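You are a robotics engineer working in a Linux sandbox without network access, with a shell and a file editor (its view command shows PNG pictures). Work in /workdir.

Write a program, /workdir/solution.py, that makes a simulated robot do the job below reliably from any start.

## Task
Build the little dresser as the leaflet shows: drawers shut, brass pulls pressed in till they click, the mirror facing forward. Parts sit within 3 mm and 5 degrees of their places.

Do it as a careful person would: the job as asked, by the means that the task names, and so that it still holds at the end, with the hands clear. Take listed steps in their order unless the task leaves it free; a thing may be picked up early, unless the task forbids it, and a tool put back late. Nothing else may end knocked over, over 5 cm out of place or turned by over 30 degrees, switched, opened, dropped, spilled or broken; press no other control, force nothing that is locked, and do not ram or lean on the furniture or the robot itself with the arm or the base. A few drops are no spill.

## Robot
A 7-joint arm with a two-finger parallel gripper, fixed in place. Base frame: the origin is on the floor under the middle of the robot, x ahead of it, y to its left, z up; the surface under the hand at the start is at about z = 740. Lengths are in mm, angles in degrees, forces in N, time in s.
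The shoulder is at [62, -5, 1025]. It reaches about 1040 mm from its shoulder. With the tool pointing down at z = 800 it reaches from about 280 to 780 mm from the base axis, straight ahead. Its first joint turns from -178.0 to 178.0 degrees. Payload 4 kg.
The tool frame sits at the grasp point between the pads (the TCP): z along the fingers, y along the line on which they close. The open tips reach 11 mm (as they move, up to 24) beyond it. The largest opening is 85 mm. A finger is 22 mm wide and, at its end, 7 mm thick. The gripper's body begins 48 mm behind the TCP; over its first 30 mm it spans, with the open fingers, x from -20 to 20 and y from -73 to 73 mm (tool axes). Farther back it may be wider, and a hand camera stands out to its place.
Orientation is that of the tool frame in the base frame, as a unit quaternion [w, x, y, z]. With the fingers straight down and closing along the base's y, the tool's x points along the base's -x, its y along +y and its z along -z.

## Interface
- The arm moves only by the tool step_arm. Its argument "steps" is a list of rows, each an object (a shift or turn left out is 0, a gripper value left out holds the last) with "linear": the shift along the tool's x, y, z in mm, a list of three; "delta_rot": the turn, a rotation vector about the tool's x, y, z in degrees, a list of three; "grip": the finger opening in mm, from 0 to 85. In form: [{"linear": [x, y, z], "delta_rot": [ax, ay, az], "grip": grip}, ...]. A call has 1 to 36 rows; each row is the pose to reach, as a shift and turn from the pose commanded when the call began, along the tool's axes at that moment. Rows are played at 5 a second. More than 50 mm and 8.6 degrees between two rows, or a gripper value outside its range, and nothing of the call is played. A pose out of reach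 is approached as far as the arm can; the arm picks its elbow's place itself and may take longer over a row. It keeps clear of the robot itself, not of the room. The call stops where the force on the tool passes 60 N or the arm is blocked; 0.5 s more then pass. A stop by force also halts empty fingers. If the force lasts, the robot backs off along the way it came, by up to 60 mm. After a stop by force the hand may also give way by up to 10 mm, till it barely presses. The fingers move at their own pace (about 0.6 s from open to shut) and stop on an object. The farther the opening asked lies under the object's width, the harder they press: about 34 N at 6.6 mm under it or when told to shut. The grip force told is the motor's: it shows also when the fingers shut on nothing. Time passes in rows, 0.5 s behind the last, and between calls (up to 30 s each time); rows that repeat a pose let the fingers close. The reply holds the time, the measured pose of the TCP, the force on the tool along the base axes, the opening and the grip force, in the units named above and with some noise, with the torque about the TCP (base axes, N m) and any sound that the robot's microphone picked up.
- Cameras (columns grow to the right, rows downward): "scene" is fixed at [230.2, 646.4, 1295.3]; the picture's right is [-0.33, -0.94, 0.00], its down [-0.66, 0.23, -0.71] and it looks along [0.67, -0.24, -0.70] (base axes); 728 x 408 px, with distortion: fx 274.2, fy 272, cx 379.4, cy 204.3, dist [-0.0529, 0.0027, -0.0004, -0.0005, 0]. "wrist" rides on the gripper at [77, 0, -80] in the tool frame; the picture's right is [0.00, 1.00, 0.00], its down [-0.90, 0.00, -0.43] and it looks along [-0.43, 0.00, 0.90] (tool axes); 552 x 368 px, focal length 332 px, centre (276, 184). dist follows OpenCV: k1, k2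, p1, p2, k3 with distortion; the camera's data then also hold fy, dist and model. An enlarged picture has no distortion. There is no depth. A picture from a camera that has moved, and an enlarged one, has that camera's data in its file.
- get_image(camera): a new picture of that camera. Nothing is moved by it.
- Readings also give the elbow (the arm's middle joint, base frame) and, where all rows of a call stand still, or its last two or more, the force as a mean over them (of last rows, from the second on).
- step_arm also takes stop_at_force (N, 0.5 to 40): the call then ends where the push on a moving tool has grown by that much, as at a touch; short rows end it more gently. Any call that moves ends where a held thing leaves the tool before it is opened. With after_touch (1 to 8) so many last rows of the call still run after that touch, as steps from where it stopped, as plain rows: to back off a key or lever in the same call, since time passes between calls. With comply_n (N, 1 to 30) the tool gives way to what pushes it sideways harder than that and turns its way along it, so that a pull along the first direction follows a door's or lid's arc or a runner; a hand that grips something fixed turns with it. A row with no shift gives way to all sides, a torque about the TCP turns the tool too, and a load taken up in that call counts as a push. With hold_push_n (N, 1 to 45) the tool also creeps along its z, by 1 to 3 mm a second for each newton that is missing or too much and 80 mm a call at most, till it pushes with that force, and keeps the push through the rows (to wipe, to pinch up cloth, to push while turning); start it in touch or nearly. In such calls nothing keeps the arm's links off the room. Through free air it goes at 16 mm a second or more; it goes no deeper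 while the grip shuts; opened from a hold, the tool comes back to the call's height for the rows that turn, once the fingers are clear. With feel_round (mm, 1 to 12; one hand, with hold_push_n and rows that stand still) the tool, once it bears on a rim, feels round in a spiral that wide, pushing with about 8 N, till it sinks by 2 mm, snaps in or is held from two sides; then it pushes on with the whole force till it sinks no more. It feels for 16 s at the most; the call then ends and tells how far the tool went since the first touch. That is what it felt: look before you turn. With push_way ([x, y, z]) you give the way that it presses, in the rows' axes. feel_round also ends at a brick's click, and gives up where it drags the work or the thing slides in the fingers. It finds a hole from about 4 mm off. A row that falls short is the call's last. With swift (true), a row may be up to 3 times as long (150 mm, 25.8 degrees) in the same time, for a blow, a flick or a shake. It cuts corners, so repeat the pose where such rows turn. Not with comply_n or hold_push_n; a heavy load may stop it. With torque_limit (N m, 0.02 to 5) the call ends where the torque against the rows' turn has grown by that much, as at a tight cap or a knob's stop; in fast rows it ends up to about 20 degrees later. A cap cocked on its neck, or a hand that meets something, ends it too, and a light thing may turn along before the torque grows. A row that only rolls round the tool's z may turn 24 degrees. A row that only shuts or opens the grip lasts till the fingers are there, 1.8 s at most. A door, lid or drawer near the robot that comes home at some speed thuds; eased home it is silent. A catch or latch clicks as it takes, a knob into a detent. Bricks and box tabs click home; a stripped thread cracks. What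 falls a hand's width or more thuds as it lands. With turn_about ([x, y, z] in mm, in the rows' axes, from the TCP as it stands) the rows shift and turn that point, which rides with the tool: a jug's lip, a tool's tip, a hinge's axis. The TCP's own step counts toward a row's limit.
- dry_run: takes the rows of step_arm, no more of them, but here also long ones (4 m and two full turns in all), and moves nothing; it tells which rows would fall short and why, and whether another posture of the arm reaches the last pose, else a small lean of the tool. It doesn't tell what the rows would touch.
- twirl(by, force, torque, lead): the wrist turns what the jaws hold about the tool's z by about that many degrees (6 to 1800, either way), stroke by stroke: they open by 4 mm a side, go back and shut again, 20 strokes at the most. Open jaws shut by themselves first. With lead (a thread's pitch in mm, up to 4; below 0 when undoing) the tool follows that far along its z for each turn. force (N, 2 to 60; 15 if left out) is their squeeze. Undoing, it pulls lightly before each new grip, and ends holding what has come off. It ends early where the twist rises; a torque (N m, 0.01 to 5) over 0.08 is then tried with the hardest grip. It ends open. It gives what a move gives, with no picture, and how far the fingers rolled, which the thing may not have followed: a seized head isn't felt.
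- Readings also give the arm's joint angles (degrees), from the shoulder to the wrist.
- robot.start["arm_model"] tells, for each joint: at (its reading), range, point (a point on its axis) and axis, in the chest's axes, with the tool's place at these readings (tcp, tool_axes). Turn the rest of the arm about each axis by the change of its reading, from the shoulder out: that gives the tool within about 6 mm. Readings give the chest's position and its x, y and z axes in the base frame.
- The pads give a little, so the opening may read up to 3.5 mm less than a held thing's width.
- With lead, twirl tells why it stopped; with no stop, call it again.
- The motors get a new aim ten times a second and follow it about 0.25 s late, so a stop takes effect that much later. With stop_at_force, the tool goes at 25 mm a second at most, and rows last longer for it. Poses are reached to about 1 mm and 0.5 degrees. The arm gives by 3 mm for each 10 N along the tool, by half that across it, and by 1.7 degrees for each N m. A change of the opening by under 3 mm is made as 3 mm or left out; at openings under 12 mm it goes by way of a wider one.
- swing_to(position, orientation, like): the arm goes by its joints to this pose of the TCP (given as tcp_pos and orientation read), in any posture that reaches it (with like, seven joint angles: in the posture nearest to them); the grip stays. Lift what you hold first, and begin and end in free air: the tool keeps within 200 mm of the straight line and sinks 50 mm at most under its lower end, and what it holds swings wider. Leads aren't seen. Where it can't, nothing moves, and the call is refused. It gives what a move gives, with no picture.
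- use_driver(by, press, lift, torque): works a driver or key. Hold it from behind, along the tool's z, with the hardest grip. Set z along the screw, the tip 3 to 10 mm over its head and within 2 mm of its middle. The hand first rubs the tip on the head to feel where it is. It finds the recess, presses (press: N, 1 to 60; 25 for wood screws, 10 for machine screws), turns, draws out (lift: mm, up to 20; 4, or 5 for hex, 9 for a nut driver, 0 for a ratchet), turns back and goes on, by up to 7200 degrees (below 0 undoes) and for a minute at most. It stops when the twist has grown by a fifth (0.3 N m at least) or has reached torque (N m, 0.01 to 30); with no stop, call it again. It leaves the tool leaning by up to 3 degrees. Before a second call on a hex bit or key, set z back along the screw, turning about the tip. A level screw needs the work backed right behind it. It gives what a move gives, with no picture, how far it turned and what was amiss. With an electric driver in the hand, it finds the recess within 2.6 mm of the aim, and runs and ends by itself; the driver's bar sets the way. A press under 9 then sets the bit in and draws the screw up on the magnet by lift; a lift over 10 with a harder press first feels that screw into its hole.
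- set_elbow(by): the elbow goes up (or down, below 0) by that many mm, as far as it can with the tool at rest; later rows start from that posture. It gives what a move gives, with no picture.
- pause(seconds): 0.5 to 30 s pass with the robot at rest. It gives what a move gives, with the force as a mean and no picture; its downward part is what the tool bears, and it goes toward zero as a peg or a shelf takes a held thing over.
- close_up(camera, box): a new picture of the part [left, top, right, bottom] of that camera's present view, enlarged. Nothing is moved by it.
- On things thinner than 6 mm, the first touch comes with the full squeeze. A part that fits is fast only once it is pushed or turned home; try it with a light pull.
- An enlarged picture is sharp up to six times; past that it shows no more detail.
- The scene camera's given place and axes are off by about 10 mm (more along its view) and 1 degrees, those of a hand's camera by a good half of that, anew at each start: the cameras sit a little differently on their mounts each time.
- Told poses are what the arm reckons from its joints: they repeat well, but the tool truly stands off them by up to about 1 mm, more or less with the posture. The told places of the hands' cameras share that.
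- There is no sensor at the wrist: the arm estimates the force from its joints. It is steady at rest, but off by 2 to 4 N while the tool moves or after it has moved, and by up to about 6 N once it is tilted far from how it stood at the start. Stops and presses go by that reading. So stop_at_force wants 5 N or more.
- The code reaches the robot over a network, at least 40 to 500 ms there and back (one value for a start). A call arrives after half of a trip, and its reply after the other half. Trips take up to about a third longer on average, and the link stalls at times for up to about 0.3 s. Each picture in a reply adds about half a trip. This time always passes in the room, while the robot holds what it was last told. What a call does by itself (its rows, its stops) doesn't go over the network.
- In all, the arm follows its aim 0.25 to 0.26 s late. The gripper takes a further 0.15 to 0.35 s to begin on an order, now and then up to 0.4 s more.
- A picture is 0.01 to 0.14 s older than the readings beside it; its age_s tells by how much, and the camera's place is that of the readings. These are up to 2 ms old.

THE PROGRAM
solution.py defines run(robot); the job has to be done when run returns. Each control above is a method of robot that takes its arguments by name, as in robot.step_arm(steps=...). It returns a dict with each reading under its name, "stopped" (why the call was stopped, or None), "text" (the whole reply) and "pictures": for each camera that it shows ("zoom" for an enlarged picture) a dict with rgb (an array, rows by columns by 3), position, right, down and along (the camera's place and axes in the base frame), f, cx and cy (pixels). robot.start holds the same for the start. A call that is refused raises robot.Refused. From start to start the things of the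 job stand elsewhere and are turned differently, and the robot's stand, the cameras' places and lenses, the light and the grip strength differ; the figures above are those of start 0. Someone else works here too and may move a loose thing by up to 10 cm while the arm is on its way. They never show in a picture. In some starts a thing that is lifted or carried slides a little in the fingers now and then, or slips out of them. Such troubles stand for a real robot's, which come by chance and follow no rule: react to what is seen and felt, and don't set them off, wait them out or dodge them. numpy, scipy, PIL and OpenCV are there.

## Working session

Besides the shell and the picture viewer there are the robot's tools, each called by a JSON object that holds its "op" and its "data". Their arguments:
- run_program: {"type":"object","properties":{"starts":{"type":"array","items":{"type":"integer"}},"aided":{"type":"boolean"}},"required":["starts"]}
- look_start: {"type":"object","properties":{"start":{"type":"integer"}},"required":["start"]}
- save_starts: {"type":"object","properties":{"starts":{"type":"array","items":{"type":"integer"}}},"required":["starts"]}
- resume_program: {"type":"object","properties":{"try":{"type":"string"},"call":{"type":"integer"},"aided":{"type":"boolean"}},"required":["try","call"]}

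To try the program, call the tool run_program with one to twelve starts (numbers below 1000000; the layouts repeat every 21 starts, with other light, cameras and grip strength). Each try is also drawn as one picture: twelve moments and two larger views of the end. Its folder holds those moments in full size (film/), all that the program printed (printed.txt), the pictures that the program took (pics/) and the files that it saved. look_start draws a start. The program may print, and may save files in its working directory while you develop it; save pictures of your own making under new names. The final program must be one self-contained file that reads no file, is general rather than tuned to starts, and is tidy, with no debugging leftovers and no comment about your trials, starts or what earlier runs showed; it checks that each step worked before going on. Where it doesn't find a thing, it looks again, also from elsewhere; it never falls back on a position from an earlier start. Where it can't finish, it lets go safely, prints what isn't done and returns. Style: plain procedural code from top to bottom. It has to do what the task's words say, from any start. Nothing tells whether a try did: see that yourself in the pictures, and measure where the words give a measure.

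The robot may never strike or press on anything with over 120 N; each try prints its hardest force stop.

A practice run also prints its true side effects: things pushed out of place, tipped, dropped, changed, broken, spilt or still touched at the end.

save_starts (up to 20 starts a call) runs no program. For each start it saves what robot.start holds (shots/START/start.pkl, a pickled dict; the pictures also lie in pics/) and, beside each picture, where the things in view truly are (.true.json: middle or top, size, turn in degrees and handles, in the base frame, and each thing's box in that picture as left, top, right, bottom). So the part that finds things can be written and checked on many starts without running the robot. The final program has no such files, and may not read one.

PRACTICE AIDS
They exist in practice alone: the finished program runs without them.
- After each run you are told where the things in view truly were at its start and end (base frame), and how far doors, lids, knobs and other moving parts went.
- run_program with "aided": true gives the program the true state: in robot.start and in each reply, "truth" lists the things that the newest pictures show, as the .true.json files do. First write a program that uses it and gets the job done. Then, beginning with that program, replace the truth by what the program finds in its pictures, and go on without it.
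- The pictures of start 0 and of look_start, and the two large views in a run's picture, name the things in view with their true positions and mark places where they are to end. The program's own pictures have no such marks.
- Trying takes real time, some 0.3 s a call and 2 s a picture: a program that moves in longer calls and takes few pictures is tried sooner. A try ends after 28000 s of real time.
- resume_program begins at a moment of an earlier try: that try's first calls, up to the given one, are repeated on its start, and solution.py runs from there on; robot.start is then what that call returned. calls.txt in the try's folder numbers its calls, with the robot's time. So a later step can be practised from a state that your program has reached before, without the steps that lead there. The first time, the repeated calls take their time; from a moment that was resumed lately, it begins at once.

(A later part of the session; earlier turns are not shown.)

View /workdir/dev/ov0.png

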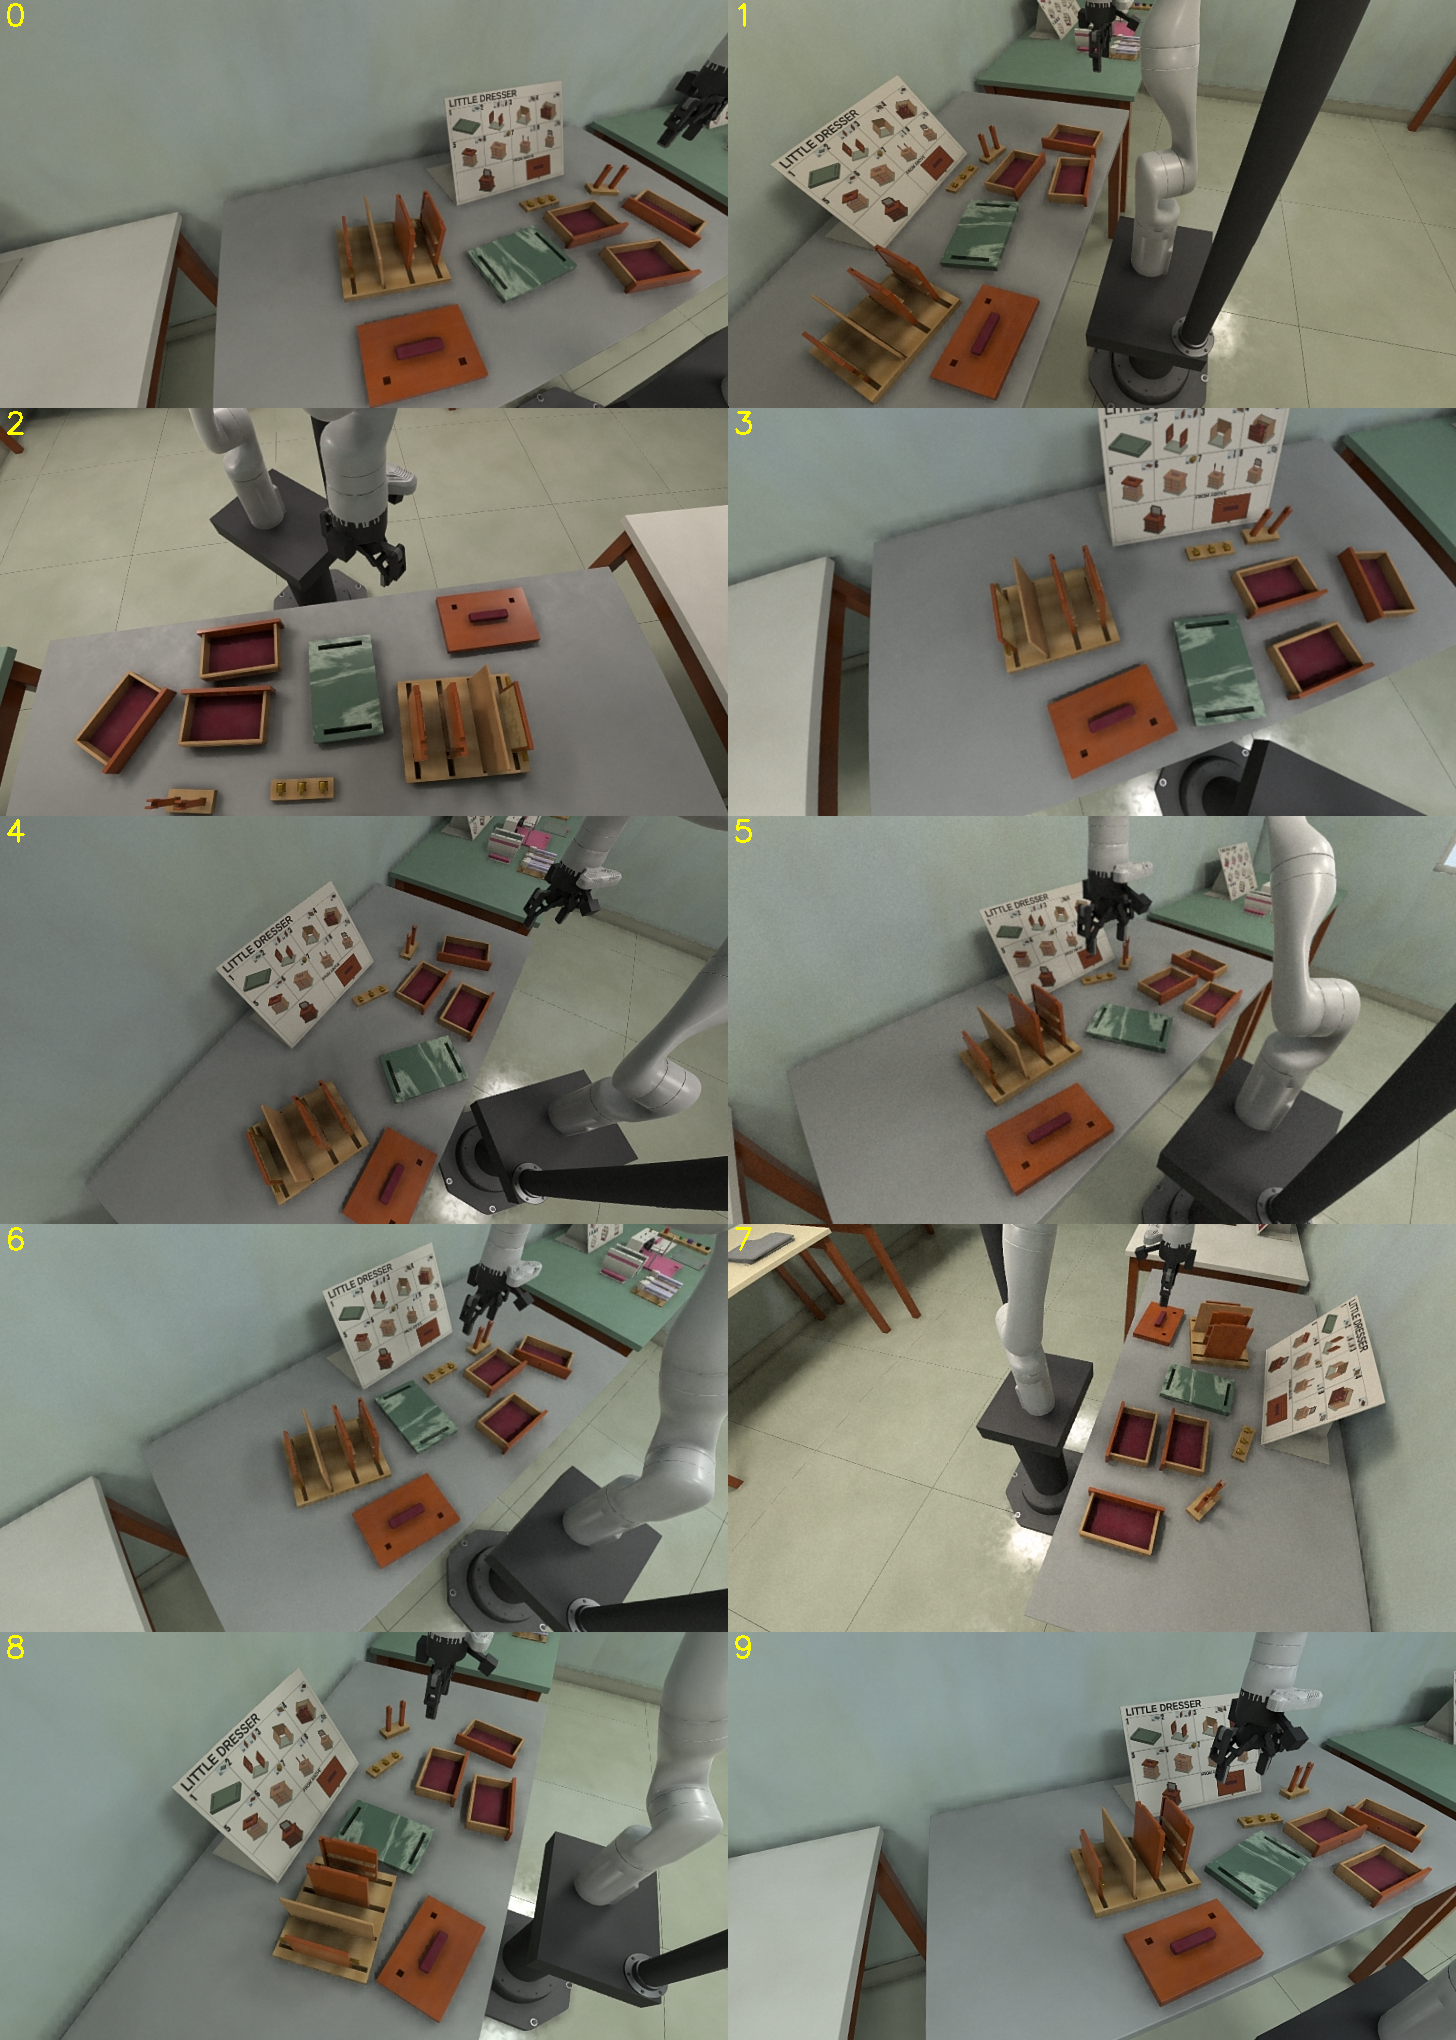

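View /workdir/dev/ov1.png

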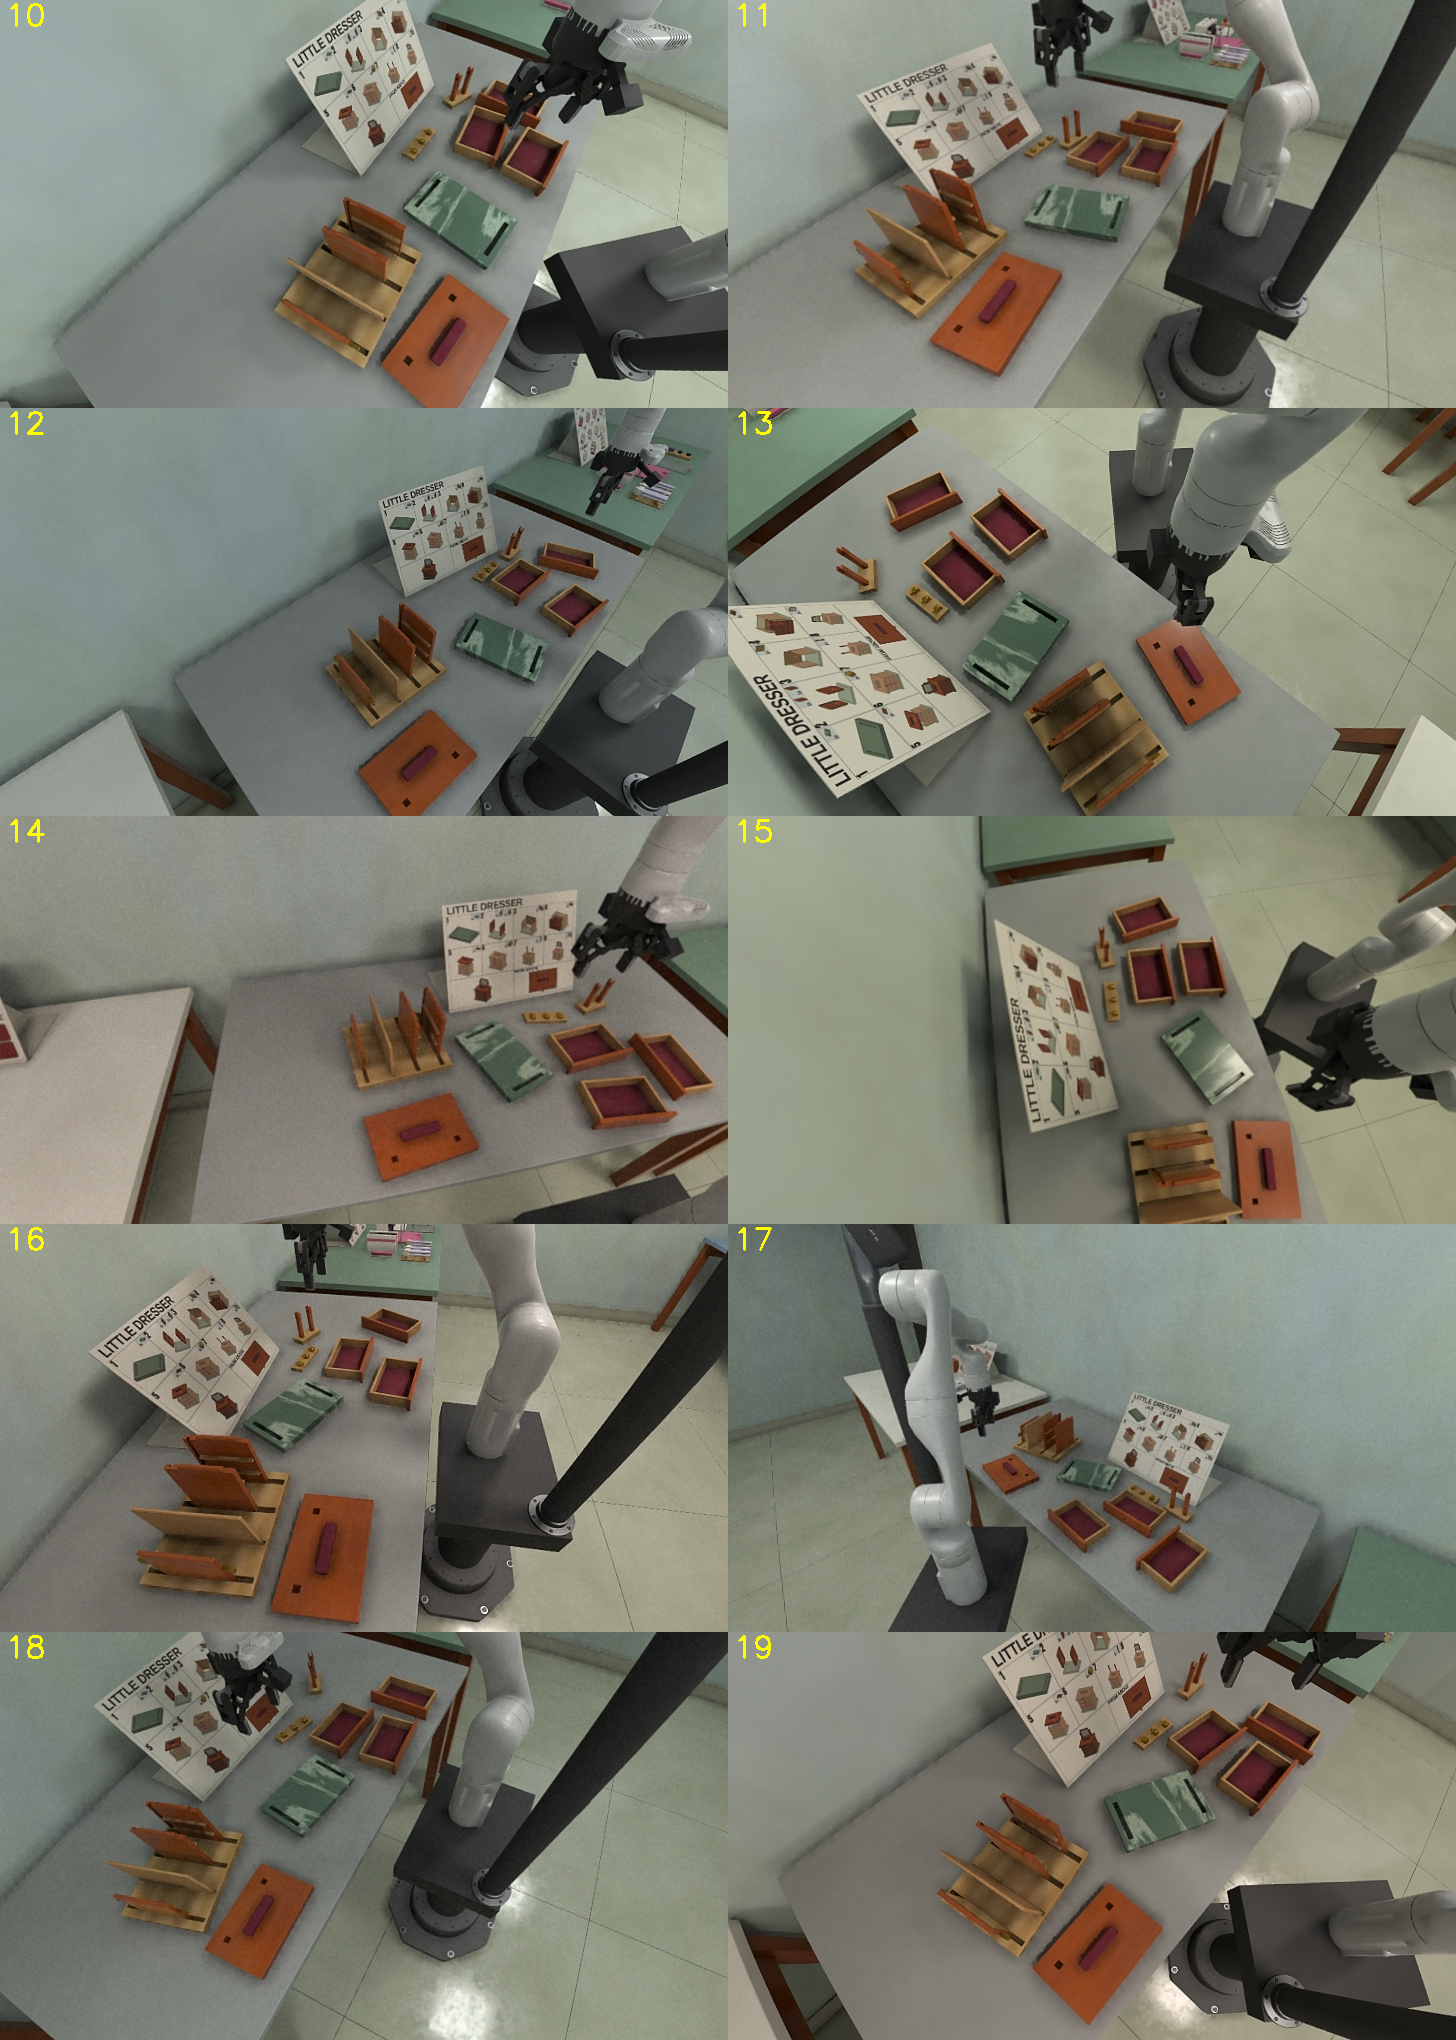

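```bash
cd /workdir && cat > dev/base.py <<'E'
import numpy as np, cv2, pickle
from scipy.spatial.transform import Rotation as Rot

CAM_T = np.array([77., 0, -80])
CAM_R = np.array([[0, 1., 0], [-0.9026, 0, -0.4304], [-0.4304, 0, 0.9026]]).T

def unit(v):
    v = np.asarray(v, float); return v / np.linalg.norm(v)
def quat_R(q):
    return Rot.from_quat([q[1], q[2], q[3], q[0]]).as_matrix()
def R_quat(R):
    q = Rot.from_matrix(R).as_quat(); return [float(q[3]), float(q[0]), float(q[1]), float(q[2])]
def rz(a):
    return Rot.from_euler('z', a, degrees=True).as_matrix()
DOWN = np.diag([-1., 1, -1])

class Arm:
    def __init__(s, robot):
        s.r = robot; s.last = robot.start
        s.p = np.array(robot.start['tcp_pos'], float); s.R = quat_R(robot.start['orientation'])
    def sync(s, rep):
        s.last = rep
        s.p = np.array(rep['tcp_pos'], float); s.R = quat_R(rep['orientation'])
    def move(s, p, R=None, grip=None, step=40., ang=8., **kw):
        R = s.R if R is None else R
        p = np.asarray(p, float)
        for it in range(6):
            d = s.R.T @ (p - s.p); rv = np.degrees(Rot.from_matrix(s.R.T @ R).as_rotvec())
            n = int(max(1, np.ceil(np.linalg.norm(d) / step), np.ceil(np.linalg.norm(rv) / ang)))
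            rows = []
            for i in range(1, min(n, 35) + 1):
                row = {'linear': (d * i / n).tolist(), 'delta_rot': (rv * i / n).tolist()}
                if grip is not None: row['grip'] = grip
                rows.append(row)
            rows.append(rows[-1])
            rep = s.r.step_arm(steps=rows, **kw)
            s.sync(rep)
            if rep['stopped']: print('stopped', rep['stopped']); break
            if n <= 35: break
        return rep
    def look(s, eye, at, down):
        z = unit(np.array(at, float) - eye); x = unit(np.cross(down, z)); y = np.cross(z, x)
        R = np.c_[x, y, z] @ CAM_R.T
        return s.move(np.array(eye, float) - R @ CAM_T, R)
E
cat > dev/e1.py <<'E'
def run(robot):
    a = Arm(robot)
    print(robot.start.keys())
    for t in robot.start['truth']: print(t)
    rep = a.move([472, -103, 1100], DOWN)
    print(rep['text']); print(rep.keys(), rep['pictures'].keys())
    rep = a.look([430, 60, 1080], [800, 60, 873], [0, 0, -1]) if False else None
    # tool down: the camera looks ahead by 25 degrees, picture upside down
    rep = a.look([430, 40, 1130], [800, 40, 873], [0, 0, 1])
    print(rep['text'])
    r = robot.get_image(camera='wrist')
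    print(r['text'])
    for box in ([138, 92, 276, 184], [276, 92, 414, 184], [138, 184, 276, 276], [276, 184, 414, 276]):
        r = robot.close_up(camera='wrist', box=box)
        z = r['pictures']['zoom']
        print(r['text'], {k: (v.shape if k == 'rgb' else v) for k, v in z.items()})
E
cat dev/base.py dev/e1.py > solution.py
```

```text
(no output)
```

{"op": "run_program", "data": {"starts": [0], "aided": true}}

```text
start 0: the program ran to its end; ended at 4 s after 7 calls; force stops 0; side effects: none; picture: runs/003_start0/film.png
truly, at the start (base frame, mm): dresser plinth middle [467.0, 203.0, 751.0], turned 93.0 degrees; left dresser side middle [592.0, 455.0, 821.0], turned -99.0 degrees; right dresser side middle [584.0, 398.0, 821.0], turned -99.0 degrees; back panel middle [601.0, 526.0, 810.0], turned -9.0 degrees; little drawer middle [344.0, -77.0, 760.0], turned -102.0 degrees; little drawer middle [505.0, -41.0, 760.0], turned -95.0 degrees; little drawer middle [435.0, -302.0, 760.0], turned -168.0 degrees; dresser top middle [370.0, 519.0, 758.0], turned 82.0 degrees; mirror post middle [602.0, -209.0, 793.0], turned -114.0 degrees; mirror post middle [582.0, -254.0, 793.0], turned -114.0 degrees; framed mirror middle [610.0, 585.0, 796.0], turned -9.0 degrees; brass pull middle [617.0, 44.0, 755.0], turned -91.0 degrees; brass pull middle [616.0, 4.0, 755.0], turned -91.0 degrees; brass pull middle [615.0, -36.0, 755.0], turned -91.0 degrees; post holder middle [592.0, -231.0, 748.0], turned -114.0 degrees; knob holder middle [616.0, 4.0, 746.0], turned -91.0 degrees
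truly, at the end (base frame, mm): dresser plinth middle [467.0, 203.0, 751.0], turned 93.0 degrees; left dresser side middle [592.0, 455.0, 821.0], turned -99.0 degrees; right dresser side middle [584.0, 398.0, 821.0], turned -99.0 degrees; back panel middle [601.0, 526.0, 810.0], turned -9.0 degrees; little drawer middle [344.0, -77.0, 760.0], turned -102.0 degrees; little drawer middle [505.0, -41.0, 760.0], turned -95.0 degrees; little drawer middle [435.0, -302.0, 760.0], turned -168.0 degrees; dresser top middle [370.0, 519.0, 758.0], turned 82.0 degrees; mirror post middle [602.0, -209.0, 793.0], turned -114.0 degrees; mirror post middle [582.0, -254.0, 793.0], turned -114.0 degrees; framed mirror middle [610.0, 585.0, 796.0], turned -9.0 degrees; brass pull middle [617.0, 44.0, 755.0], turned -91.0 degrees; brass pull middle [616.0, 4.0, 755.0], turned -91.0 degrees; brass pull middle [615.0, -36.0, 755.0], turned -91.0 degrees; knob holder middle [616.0, 4.0, 746.0], turned -91.0 degrees; dresser leaflet middle [792.0, 32.0, 873.0], turned -89.0 degrees
op_z': [740.0, 756.0]}
{'name': 'knob holder', 'centre': [616.0, 4.0, 746.0], 'size': [120.0, 36.0, 12.0], 'yaw': -91.0, 'tilt': 0, 'foot_top_z': [740.0, 752.0]}
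time: 1.2
tcp_pos: [472.0, -103.1, 1100.4]
orientation: [0.0, 0.0, 1.0, 0.0]
wrist_force: [-0.2, -1.0, -0.4]
ft_torque: [0.24, -0.02, -0.15]
gripper_width: 85.1
grip_force: 0.0
joint angles: [23.0, 19.5, 54.4, 79.9, -15.8, 88.5, -149.8]
elbow: [196.9, 48.9, 1419.9]
joints allow a turn about the tool's z of: [60.0, -340.0]
chest position: [-0.2, 0.0, 1024.8]
chest axes: [[1.0, 0.0, 0.0], [0.0, 1.0, 0.0], [0.0, 0.0, 1.0]]
dict_keys(['stopped', 'text', 'time', 'tcp_pos', 'orientation', 'wrist_force', 'ft_torque', 'gripper_width', 'grip_force', 'joint angles', 'elbow', "joints allow a turn about the tool's z of", 'chest position', 'chest axes', 'truth', 'pictures']) dict_keys([])
time: 3.4
tcp_pos: [536.4, 40.1, 1098.4]
orientation: [0.255, 0.001, 0.967, 0.001]
wrist_force: [-0.1, -0.4, 0.3]
ft_torque: [0.05, -0.25, 0.11]
gripper_width: 85.1
grip_force: 0.1
joint angles: [82.6, 6.8, 85.0, 103.1, -9.7, 46.9, -174.7]
elbow: [78.1, 54.0, 1442.0]
joints allow a turn about the tool's z of: [50.0, -360.0]
chest position: [-0.2, 0.0, 1024.8]
chest axes: [[1.0, 0.0, 0.0], [0.0, 1.0, 0.0], [0.0, 0.0, 1.0]]
taken
4.00 times; it has an f, cx and cy of its own {'position': array([ 430.4,   40.1, 1129.5]), 'right': array([-0.002 ,  1.    ,  0.0022]), 'down': array([ 5.722e-01, -6.000e-04,  8.202e-01]), 'along': array([ 0.8202,  0.0028, -0.5722]), 'f': 1327.4, 'cx': 552.0, 'cy': 368.0, 'age_s': 0.025, 'rgb': (368, 552, 3)}
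4.00 times; it has an f, cx and cy of its own {'position': array([ 430.4,   40.1, 1129.5]), 'right': array([-0.002 ,  1.    ,  0.0024]), 'down': array([ 5.722e-01, -8.000e-04,  8.201e-01]), 'along': array([ 0.8202,  0.003 , -0.5722]), 'f': 1327.4, 'cx': 0.0, 'cy': 368.0, 'age_s': 0.012, 'rgb': (368, 552, 3)}
4.00 times; it has an f, cx and cy of its own {'position': array([ 430.4,   40.1, 1129.5]), 'right': array([-0.002 ,  1.    ,  0.0025]), 'down': array([ 0.5722, -0.0009,  0.8201]), 'along': array([ 0.8201,  0.0031, -0.5722]), 'f': 1327.4, 'cx': 552.0, 'cy': 0.0, 'age_s': 0.033, 'rgb': (368, 552, 3)}
4.00 times; it has an f, cx and cy of its own {'position': array([ 430.4,   40.1, 1129.5]), 'right': array([-0.002 ,  1.    ,  0.0027]), 'down': array([ 0.5722, -0.001 ,  0.8201]), 'along': array([ 0.8201,  0.0031, -0.5722]), 'f': 1327.4, 'cx': 0.0, 'cy': 0.0, 'age_s': 0.03, 'rgb': (368, 552, 3)}
```

```bash
cd /workdir && ls -R runs/003_start0; cat runs/003_start0/calls.txt
```

```text
runs/003_start0:
calls.txt
film
film.png
pics
printed.txt
solution.py

runs/003_start0/film:
00_0s.png
01_0s.png
02_0s.png
03_0s.png
04_0s.png
05_0s.png
06_4s.png
07_4s.png
08_4s.png
09_4s.png
10_4s.png
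11_4s.png

runs/003_start0/pics:
000_scene.json
000_scene.png
000_wrist.json
000_wrist.png
003_wrist.json
003_wrist.png
004_zoom.json
004_zoom.png
005_zoom.json
005_zoom.png
006_zoom.json
006_zoom.png
007_zoom.json
007_zoom.png
1 1.2 s step_arm
2 3.4 s step_arm
3 3.5 s get_image
4 3.6 s close_up
5 3.7 s close_up
6 3.8 s close_up
7 3.9 s close_up
```

View /workdir/runs/003_start0/film.png

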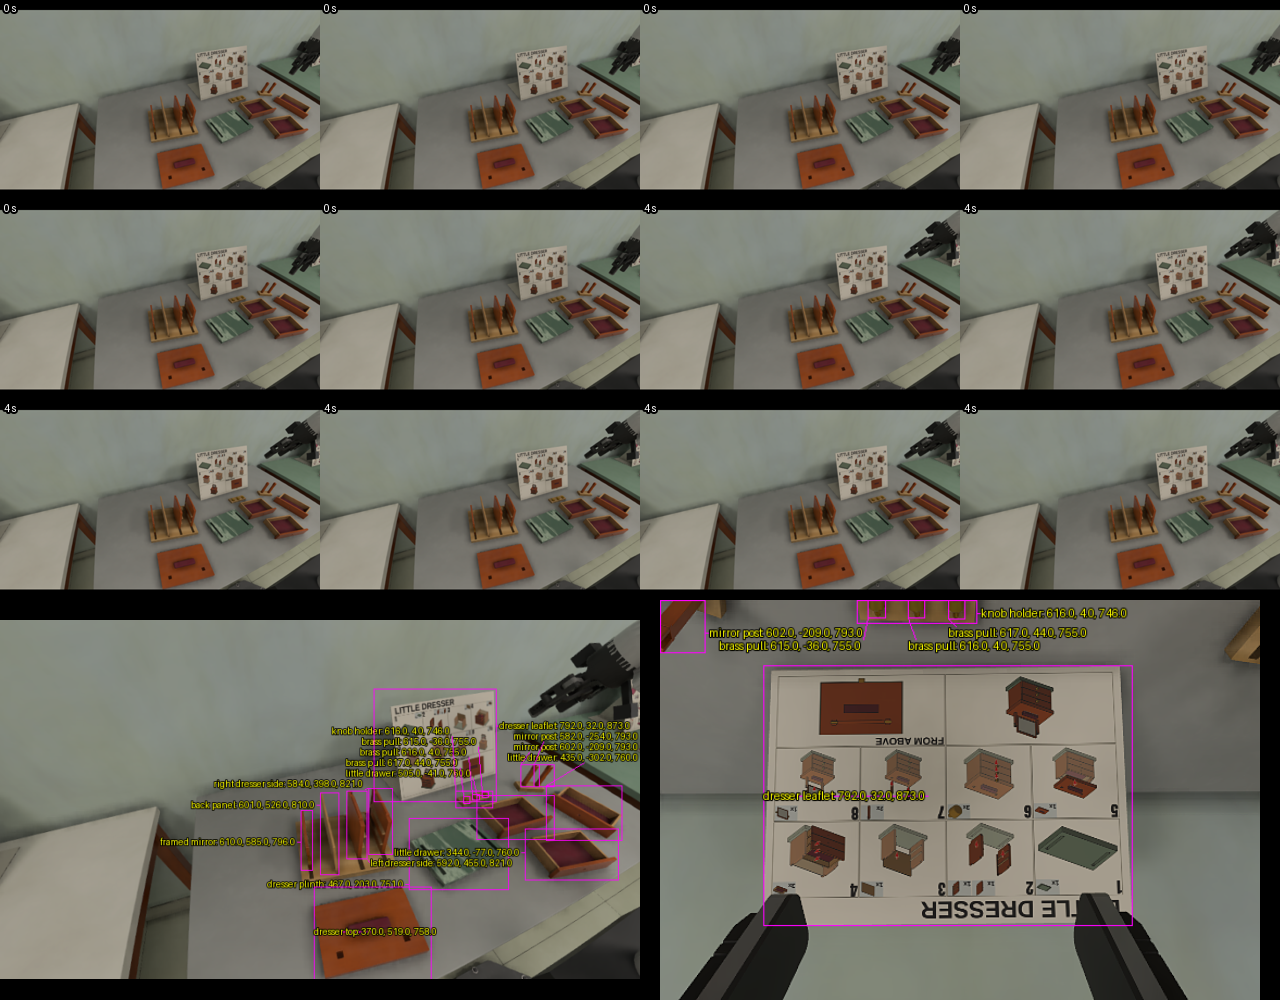

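```bash
cd /workdir && cat > dev/e2.py <<'E'
def mosaic(robot, name, box, k=4):
    w, h = 552 // k, 368 // k
    rows = []
    for y in range(box[1], box[3], h):
        rows.append(np.hstack([robot.close_up(camera='wrist', box=[x, y, x + w, y + h])['pictures']['zoom']['rgb'] for x in range(box[0], box[2], w)]))
    im = np.vstack(rows)
    cv2.imwrite(name + '.png', im[::-1, ::-1, ::-1])

def run(robot):
    a = Arm(robot)
    rep = a.move([472, -103, 1100], DOWN)
    rep = a.look([430, 40, 1130], [800, 40, 873], [0, 0, 1])
    mosaic(robot, 'leaflet', [69, 40, 483, 316], 4)
E
cat dev/base.py dev/e2.py > solution.py
```

```text
(no output)
```

{"op": "run_program", "data": {"starts": [0], "aided": true}}

```text
start 0: the program ran to its end; ended at 4 s after 11 calls; force stops 0; side effects: none; picture: runs/004_start0/film.png
truly, at the start (base frame, mm): dresser plinth middle [467.0, 203.0, 751.0], turned 93.0 degrees; left dresser side middle [592.0, 455.0, 821.0], turned -99.0 degrees; right dresser side middle [584.0, 398.0, 821.0], turned -99.0 degrees; back panel middle [601.0, 526.0, 810.0], turned -9.0 degrees; little drawer middle [344.0, -77.0, 760.0], turned -102.0 degrees; little drawer middle [505.0, -41.0, 760.0], turned -95.0 degrees; little drawer middle [435.0, -302.0, 760.0], turned -168.0 degrees; dresser top middle [370.0, 519.0, 758.0], turned 82.0 degrees; mirror post middle [602.0, -209.0, 793.0], turned -114.0 degrees; mirror post middle [582.0, -254.0, 793.0], turned -114.0 degrees; framed mirror middle [610.0, 585.0, 796.0], turned -9.0 degrees; brass pull middle [617.0, 44.0, 755.0], turned -91.0 degrees; brass pull middle [616.0, 4.0, 755.0], turned -91.0 degrees; brass pull middle [615.0, -36.0, 755.0], turned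 -91.0 degrees; post holder middle [592.0, -231.0, 748.0], turned -114.0 degrees; knob holder middle [616.0, 4.0, 746.0], turned -91.0 degrees
truly, at the end (base frame, mm): dresser plinth middle [467.0, 203.0, 751.0], turned 93.0 degrees; left dresser side middle [592.0, 455.0, 821.0], turned -99.0 degrees; right dresser side middle [584.0, 398.0, 821.0], turned -99.0 degrees; back panel middle [601.0, 526.0, 810.0], turned -9.0 degrees; little drawer middle [344.0, -77.0, 760.0], turned -102.0 degrees; little drawer middle [505.0, -41.0, 760.0], turned -95.0 degrees; little drawer middle [435.0, -302.0, 760.0], turned -168.0 degrees; dresser top middle [370.0, 519.0, 758.0], turned 82.0 degrees; mirror post middle [602.0, -209.0, 793.0], turned -114.0 degrees; mirror post middle [582.0, -254.0, 793.0], turned -114.0 degrees; framed mirror middle [610.0, 585.0, 796.0], turned -9.0 degrees; brass pull middle [617.0, 44.0, 755.0], turned -91.0 degrees; brass pull middle [616.0, 4.0, 755.0], turned -91.0 degrees; brass pull middle [615.0, -36.0, 755.0], turned -91.0 degrees; knob holder middle [616.0, 4.0, 746.0], turned -91.0 degrees; dresser leaflet middle [792.0, 32.0, 873.0], turned -89.0 degrees
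```

```bash
cd /workdir && ls runs/004_start0 .
```

```text
.:
dev
pics
runs
shots
solution.py
start0

runs/004_start0:
calls.txt
film
film.png
leaflet.png
pics
printed.txt
solution.py
```

View /workdir/runs/004_start0/leaflet.png

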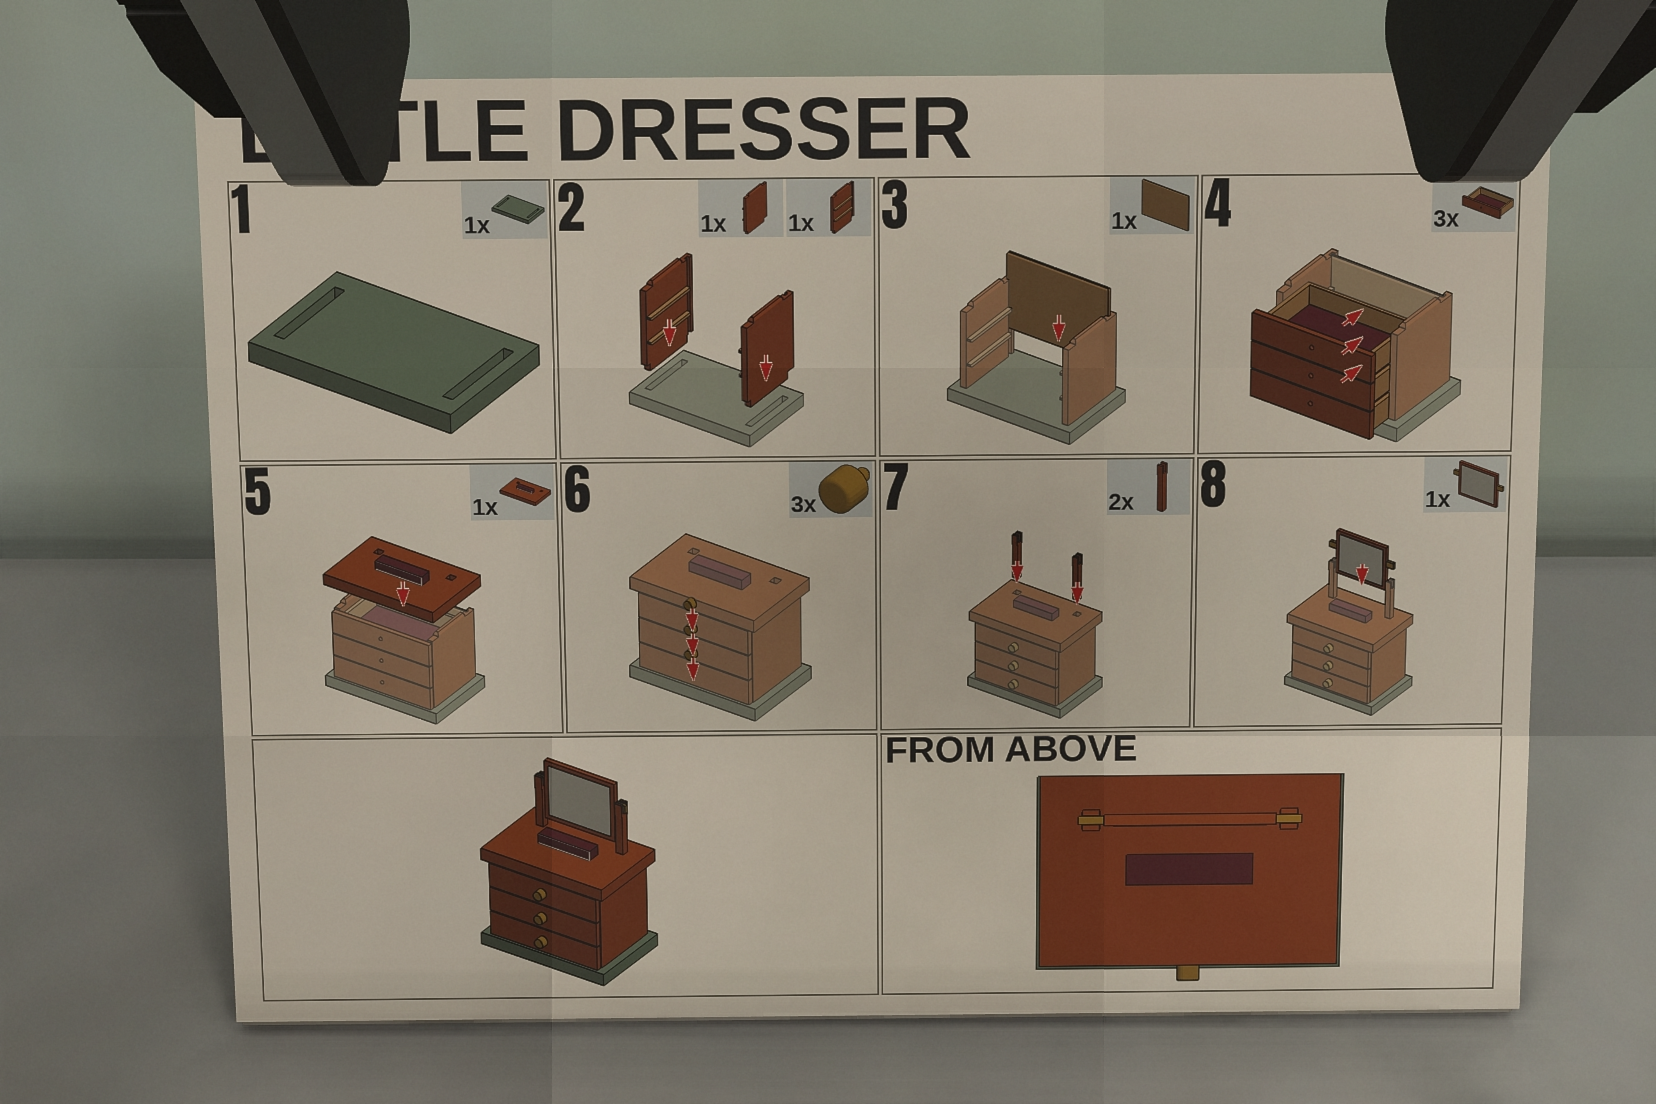

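```bash
cd /workdir && cat >> dev/base.py <<'E'

def project(pic, P):
    P = np.atleast_2d(P) - pic['position']
    z = P @ pic['along']
    return np.c_[pic['cx'] + pic['f'] * (P @ pic['right']) / z, pic['cy'] + pic['f'] * (P @ pic['down']) / z]

def mosaic(robot, name, box, k=4):
    w, h = 552 // k, 368 // k
    rows = []; first = None
    for y in range(box[1], box[3], h):
        row = []
        for x in range(box[0], box[2], w):
            z = robot.close_up(camera='wrist', box=[x, y, x + w, y + h])['pictures']['zoom']
            first = first or z
            row.append(z['rgb'])
        rows.append(np.hstack(row))
    im = np.vstack(rows)
    cv2.imwrite(name + '.png', im[:, :, ::-1])
    pickle.dump(dict(first, rgb=im), open(name + '.pkl', 'wb'))
E
cat > dev/e3.py <<'E'
def view(a, name, at, az, el, dist, box=(92, 40, 460, 285), k=3):
    at = np.array(at, float)
    d = np.array([np.cos(np.radians(az)) * np.cos(np.radians(el)), np.sin(np.radians(az)) * np.cos(np.radians(el)), -np.sin(np.radians(el))])
    h = np.array([np.cos(np.radians(az)), np.sin(np.radians(az)), 0])
    up = np.cross(np.cross(d, h + [0, 0, 1]), d)
    a.move([a.p[0], a.p[1], max(a.p[2], 1030)])
    eye = at - dist * d
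    z = d; x = unit(np.cross(up, z)); y = np.cross(z, x)
    R = np.c_[x, y, z] @ CAM_R.T
    p = eye - R @ CAM_T
    a.move([p[0], p[1], max(p[2], 1030)], R)
    rep = a.move(p, R)
    print(name, rep['tcp_pos'], p.round(), rep['joint angles'])
    mosaic(a.r, name, box, k)

def run(robot):
    a = Arm(robot)
    rep = a.move([472, -103, 1100], DOWN)
    rep = a.look([560, 40, 1050], [800, 40, 893], [0, 0, 1])
    mosaic(robot, 'leaflet2', [0, 40, 552, 316], 4)
    view(a, 'pulls', [616, 4, 755], 0, 65, 200)
    view(a, 'pulls_b', [616, 4, 755], -70, 50, 220)
    view(a, 'posts', [592, -231, 793], -24, 50, 250)
    view(a, 'posts_b', [592, -231, 793], -80, 50, 250)
    view(a, 'drawer', [505, -41, 760], -5, 50, 270)
    view(a, 'drawer_b', [505, -41, 760], -5, 90, 270)
    view(a, 'plinth', [467, 203, 762], 3, 90, 270)
    view(a, 'plinth_b', [467, 203, 762], 3, 55, 270)
    view(a, 'top', [370, 519, 762], -8, 90, 270)
    view(a, 'top_b', [370, 519, 762], 50, 50, 270)
    view(a, 'rack', [598, 490, 820], -9, 90, 330)
    view(a, 'rack_b', [598, 490, 820], -9, 40, 330)
    view(a, 'rack_c', [598, 490, 820], 50, 40, 330)
E
cat dev/base.py dev/e3.py > solution.py
```

```text
(no output)
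```

{"op": "run_program", "data": {"starts": [0], "aided": true}}

```text
start 0: the program crashed; ended at 10 s after 22 calls; force stops 0; side effects: none; picture: runs/005_start0/film.png
truly, at the start (base frame, mm): dresser plinth middle [467.0, 203.0, 751.0], turned 93.0 degrees; left dresser side middle [592.0, 455.0, 821.0], turned -99.0 degrees; right dresser side middle [584.0, 398.0, 821.0], turned -99.0 degrees; back panel middle [601.0, 526.0, 810.0], turned -9.0 degrees; little drawer middle [344.0, -77.0, 760.0], turned -102.0 degrees; little drawer middle [505.0, -41.0, 760.0], turned -95.0 degrees; little drawer middle [435.0, -302.0, 760.0], turned -168.0 degrees; dresser top middle [370.0, 519.0, 758.0], turned 82.0 degrees; mirror post middle [602.0, -209.0, 793.0], turned -114.0 degrees; mirror post middle [582.0, -254.0, 793.0], turned -114.0 degrees; framed mirror middle [610.0, 585.0, 796.0], turned -9.0 degrees; brass pull middle [617.0, 44.0, 755.0], turned -91.0 degrees; brass pull middle [616.0, 4.0, 755.0], turned -91.0 degrees; brass pull middle [615.0, -36.0, 755.0], turned -91.0 degrees; post holder middle [592.0, -231.0, 748.0], turned -114.0 degrees; knob holder middle [616.0, 4.0, 746.0], turned -91.0 degrees
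truly, at the end (base frame, mm): dresser plinth middle [467.0, 203.0, 751.0], turned 93.0 degrees; left dresser side middle [592.0, 455.0, 821.0], turned -99.0 degrees; right dresser side middle [584.0, 398.0, 821.0], turned -99.0 degrees; back panel middle [601.0, 526.0, 810.0], turned -9.0 degrees; little drawer middle [344.0, -77.0, 760.0], turned -102.0 degrees; little drawer middle [505.0, -41.0, 760.0], turned -95.0 degrees; little drawer middle [435.0, -302.0, 760.0], turned -168.0 degrees; dresser top middle [370.0, 519.0, 758.0], turned 82.0 degrees; mirror post middle [602.0, -209.0, 793.0], turned -114.0 degrees; mirror post middle [582.0, -254.0, 793.0], turned -114.0 degrees; framed mirror middle [610.0, 585.0, 796.0], turned -9.0 degrees; brass pull middle [617.0, 44.0, 755.0], turned -91.0 degrees; brass pull middle [616.0, 4.0, 755.0], turned -91.0 degrees; brass pull middle [615.0, -36.0, 755.0], turned -91.0 degrees; knob holder middle [616.0, 4.0, 746.0], turned -91.0 degrees; dresser leaflet middle [792.0, 32.0, 873.0], turned -89.0 degrees
pulls [606.8, 3.3, 855.1] [608.   4. 856.] [22.6, 47.6, 41.7, 80.8, -32.6, 64.7, -155.7]
Traceback (most recent call last):
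  File "solution.py", line 84, in run
    view(a, 'pulls', [616, 4, 755], 0, 65, 200)
    ~~~~^^^^^^^^^^^^^^^^^^^^^^^^^^^^^^^^^^^^^^^
  File "solution.py", line 77, in view
    mosaic(a.r, name, box, k)
    ~~~~~~^^^^^^^^^^^^^^^^^^^
  File "solution.py", line 57, in mosaic
    z = robot.close_up(camera='wrist', box=[x, y, x + w, y + h])['pictures']['zoom']
        ~~~~~~~~~~~~~~^^^^^^^^^^^^^^^^^^^^^^^^^^^^^^^^^^^^^^^^^^
Refused: 406 is not a number from 0 to 368
```

```bash
cd /workdir && sed -i 's/box=(92, 40, 460, 285), k=3/box=(92, 40, 460, 284), k=3/; /leaflet2/d; /a.look(\[560/d' dev/e3.py && cat dev/base.py dev/e3.py > solution.py
```

```text
(no output)
```

{"op": "run_program", "data": {"starts": [0], "aided": true}}

```text
start 0: the program ran to its end; ended at 64 s after 92 calls; force stops 0; side effects: none; picture: runs/006_start0/film.png
truly, at the start (base frame, mm): dresser plinth middle [467.0, 203.0, 751.0], turned 93.0 degrees; left dresser side middle [592.0, 455.0, 821.0], turned -99.0 degrees; right dresser side middle [584.0, 398.0, 821.0], turned -99.0 degrees; back panel middle [601.0, 526.0, 810.0], turned -9.0 degrees; little drawer middle [344.0, -77.0, 760.0], turned -102.0 degrees; little drawer middle [505.0, -41.0, 760.0], turned -95.0 degrees; little drawer middle [435.0, -302.0, 760.0], turned -168.0 degrees; dresser top middle [370.0, 519.0, 758.0], turned 82.0 degrees; mirror post middle [602.0, -209.0, 793.0], turned -114.0 degrees; mirror post middle [582.0, -254.0, 793.0], turned -114.0 degrees; framed mirror middle [610.0, 585.0, 796.0], turned -9.0 degrees; brass pull middle [617.0, 44.0, 755.0], turned -91.0 degrees; brass pull middle [616.0, 4.0, 755.0], turned -91.0 degrees; brass pull middle [615.0, -36.0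, 755.0], turned -91.0 degrees; post holder middle [592.0, -231.0, 748.0], turned -114.0 degrees; knob holder middle [616.0, 4.0, 746.0], turned -91.0 degrees
truly, at the end (base frame, mm): dresser plinth middle [467.0, 203.0, 751.0], turned 93.0 degrees; left dresser side middle [592.0, 455.0, 821.0], turned -99.0 degrees; right dresser side middle [584.0, 398.0, 821.0], turned -99.0 degrees; back panel middle [601.0, 526.0, 810.0], turned -9.0 degrees; little drawer middle [344.0, -77.0, 760.0], turned -102.0 degrees; little drawer middle [505.0, -41.0, 760.0], turned -95.0 degrees; little drawer middle [435.0, -302.0, 760.0], turned -168.0 degrees; dresser top middle [370.0, 519.0, 758.0], turned 82.0 degrees; mirror post middle [602.0, -209.0, 793.0], turned -114.0 degrees; mirror post middle [582.0, -254.0, 793.0], turned -114.0 degrees; framed mirror middle [610.0, 585.0, 796.0], turned -9.0 degrees; brass pull middle [617.0, 44.0, 755.0], turned -91.0 degrees; brass pull middle [616.0, 4.0, 755.0], turned -91.0 degrees; brass pull middle [615.0, -36.0, 755.0], turned -91.0 degrees; panel rack middle [596.0, 490.0, 750.0], turned -99.0 degrees
pulls [607.8, 3.6, 856.4] [608.   4. 856.] [23.5, 47.9, 43.5, 81.1, -34.2, 65.0, -154.8]
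pulls_b [600.9, 27.4, 1024.8] [600.  48. 865.] [38.8, 71.3, 122.2, 72.5, -77.4, 117.0, -175.4]
posts [530.8, -204.5, 926.5] [ 532. -204.  926.] [23.5, 62.0, 99.4, 101.7, -73.0, 84.7, -122.6]
posts_b [566.9, -175.4, 1026.8] [ 581. -166.  926.] [19.3, 76.0, 130.7, 80.6, -81.3, 117.0, -175.1]
drawer [426.6, -34.5, 908.3] [426. -34. 909.] [51.2, 62.5, 114.0, 128.3, -68.4, 86.9, -101.5]
drawer_b [538.9, -43.6, 924.5] [540. -44. 925.] [13.3, 53.4, 44.9, 60.7, -26.6, 102.2, -159.4]
plinth [501.6, 204.5, 926.9] [502. 205. 927.] [40.3, 53.9, 48.6, 61.4, -35.9, 104.6, -175.3]
plinth_b [400.6, 199.4, 917.1] [401. 200. 917.] [90.3, 40.9, 88.6, 117.0, -47.8, 60.3, -158.5]
top [401.0, 337.3, 1026.9] [405. 514. 927.] [79.8, 60.6, 107.1, 76.6, -63.8, 117.2, -175.2]
top_b [319.3, 458.3, 910.2] [319. 459. 911.] [107.5, 63.2, 96.5, 100.0, -72.7, 81.0, -135.0]
rack [447.4, 467.4, 1034.9] [ 633.  485. 1045.] [70.4, 62.3, 99.1, 45.6, -80.8, 117.4, -175.3]
rack_b [446.8, 468.1, 1031.7] [450. 513. 991.] [72.7, 64.1, 104.5, 49.6, -83.3, 117.3, -175.3]
rack_c [502.1, 375.0, 991.2] [502. 375. 991.] [83.5, 53.1, 93.9, 93.6, -74.7, 79.6, -116.6]
```

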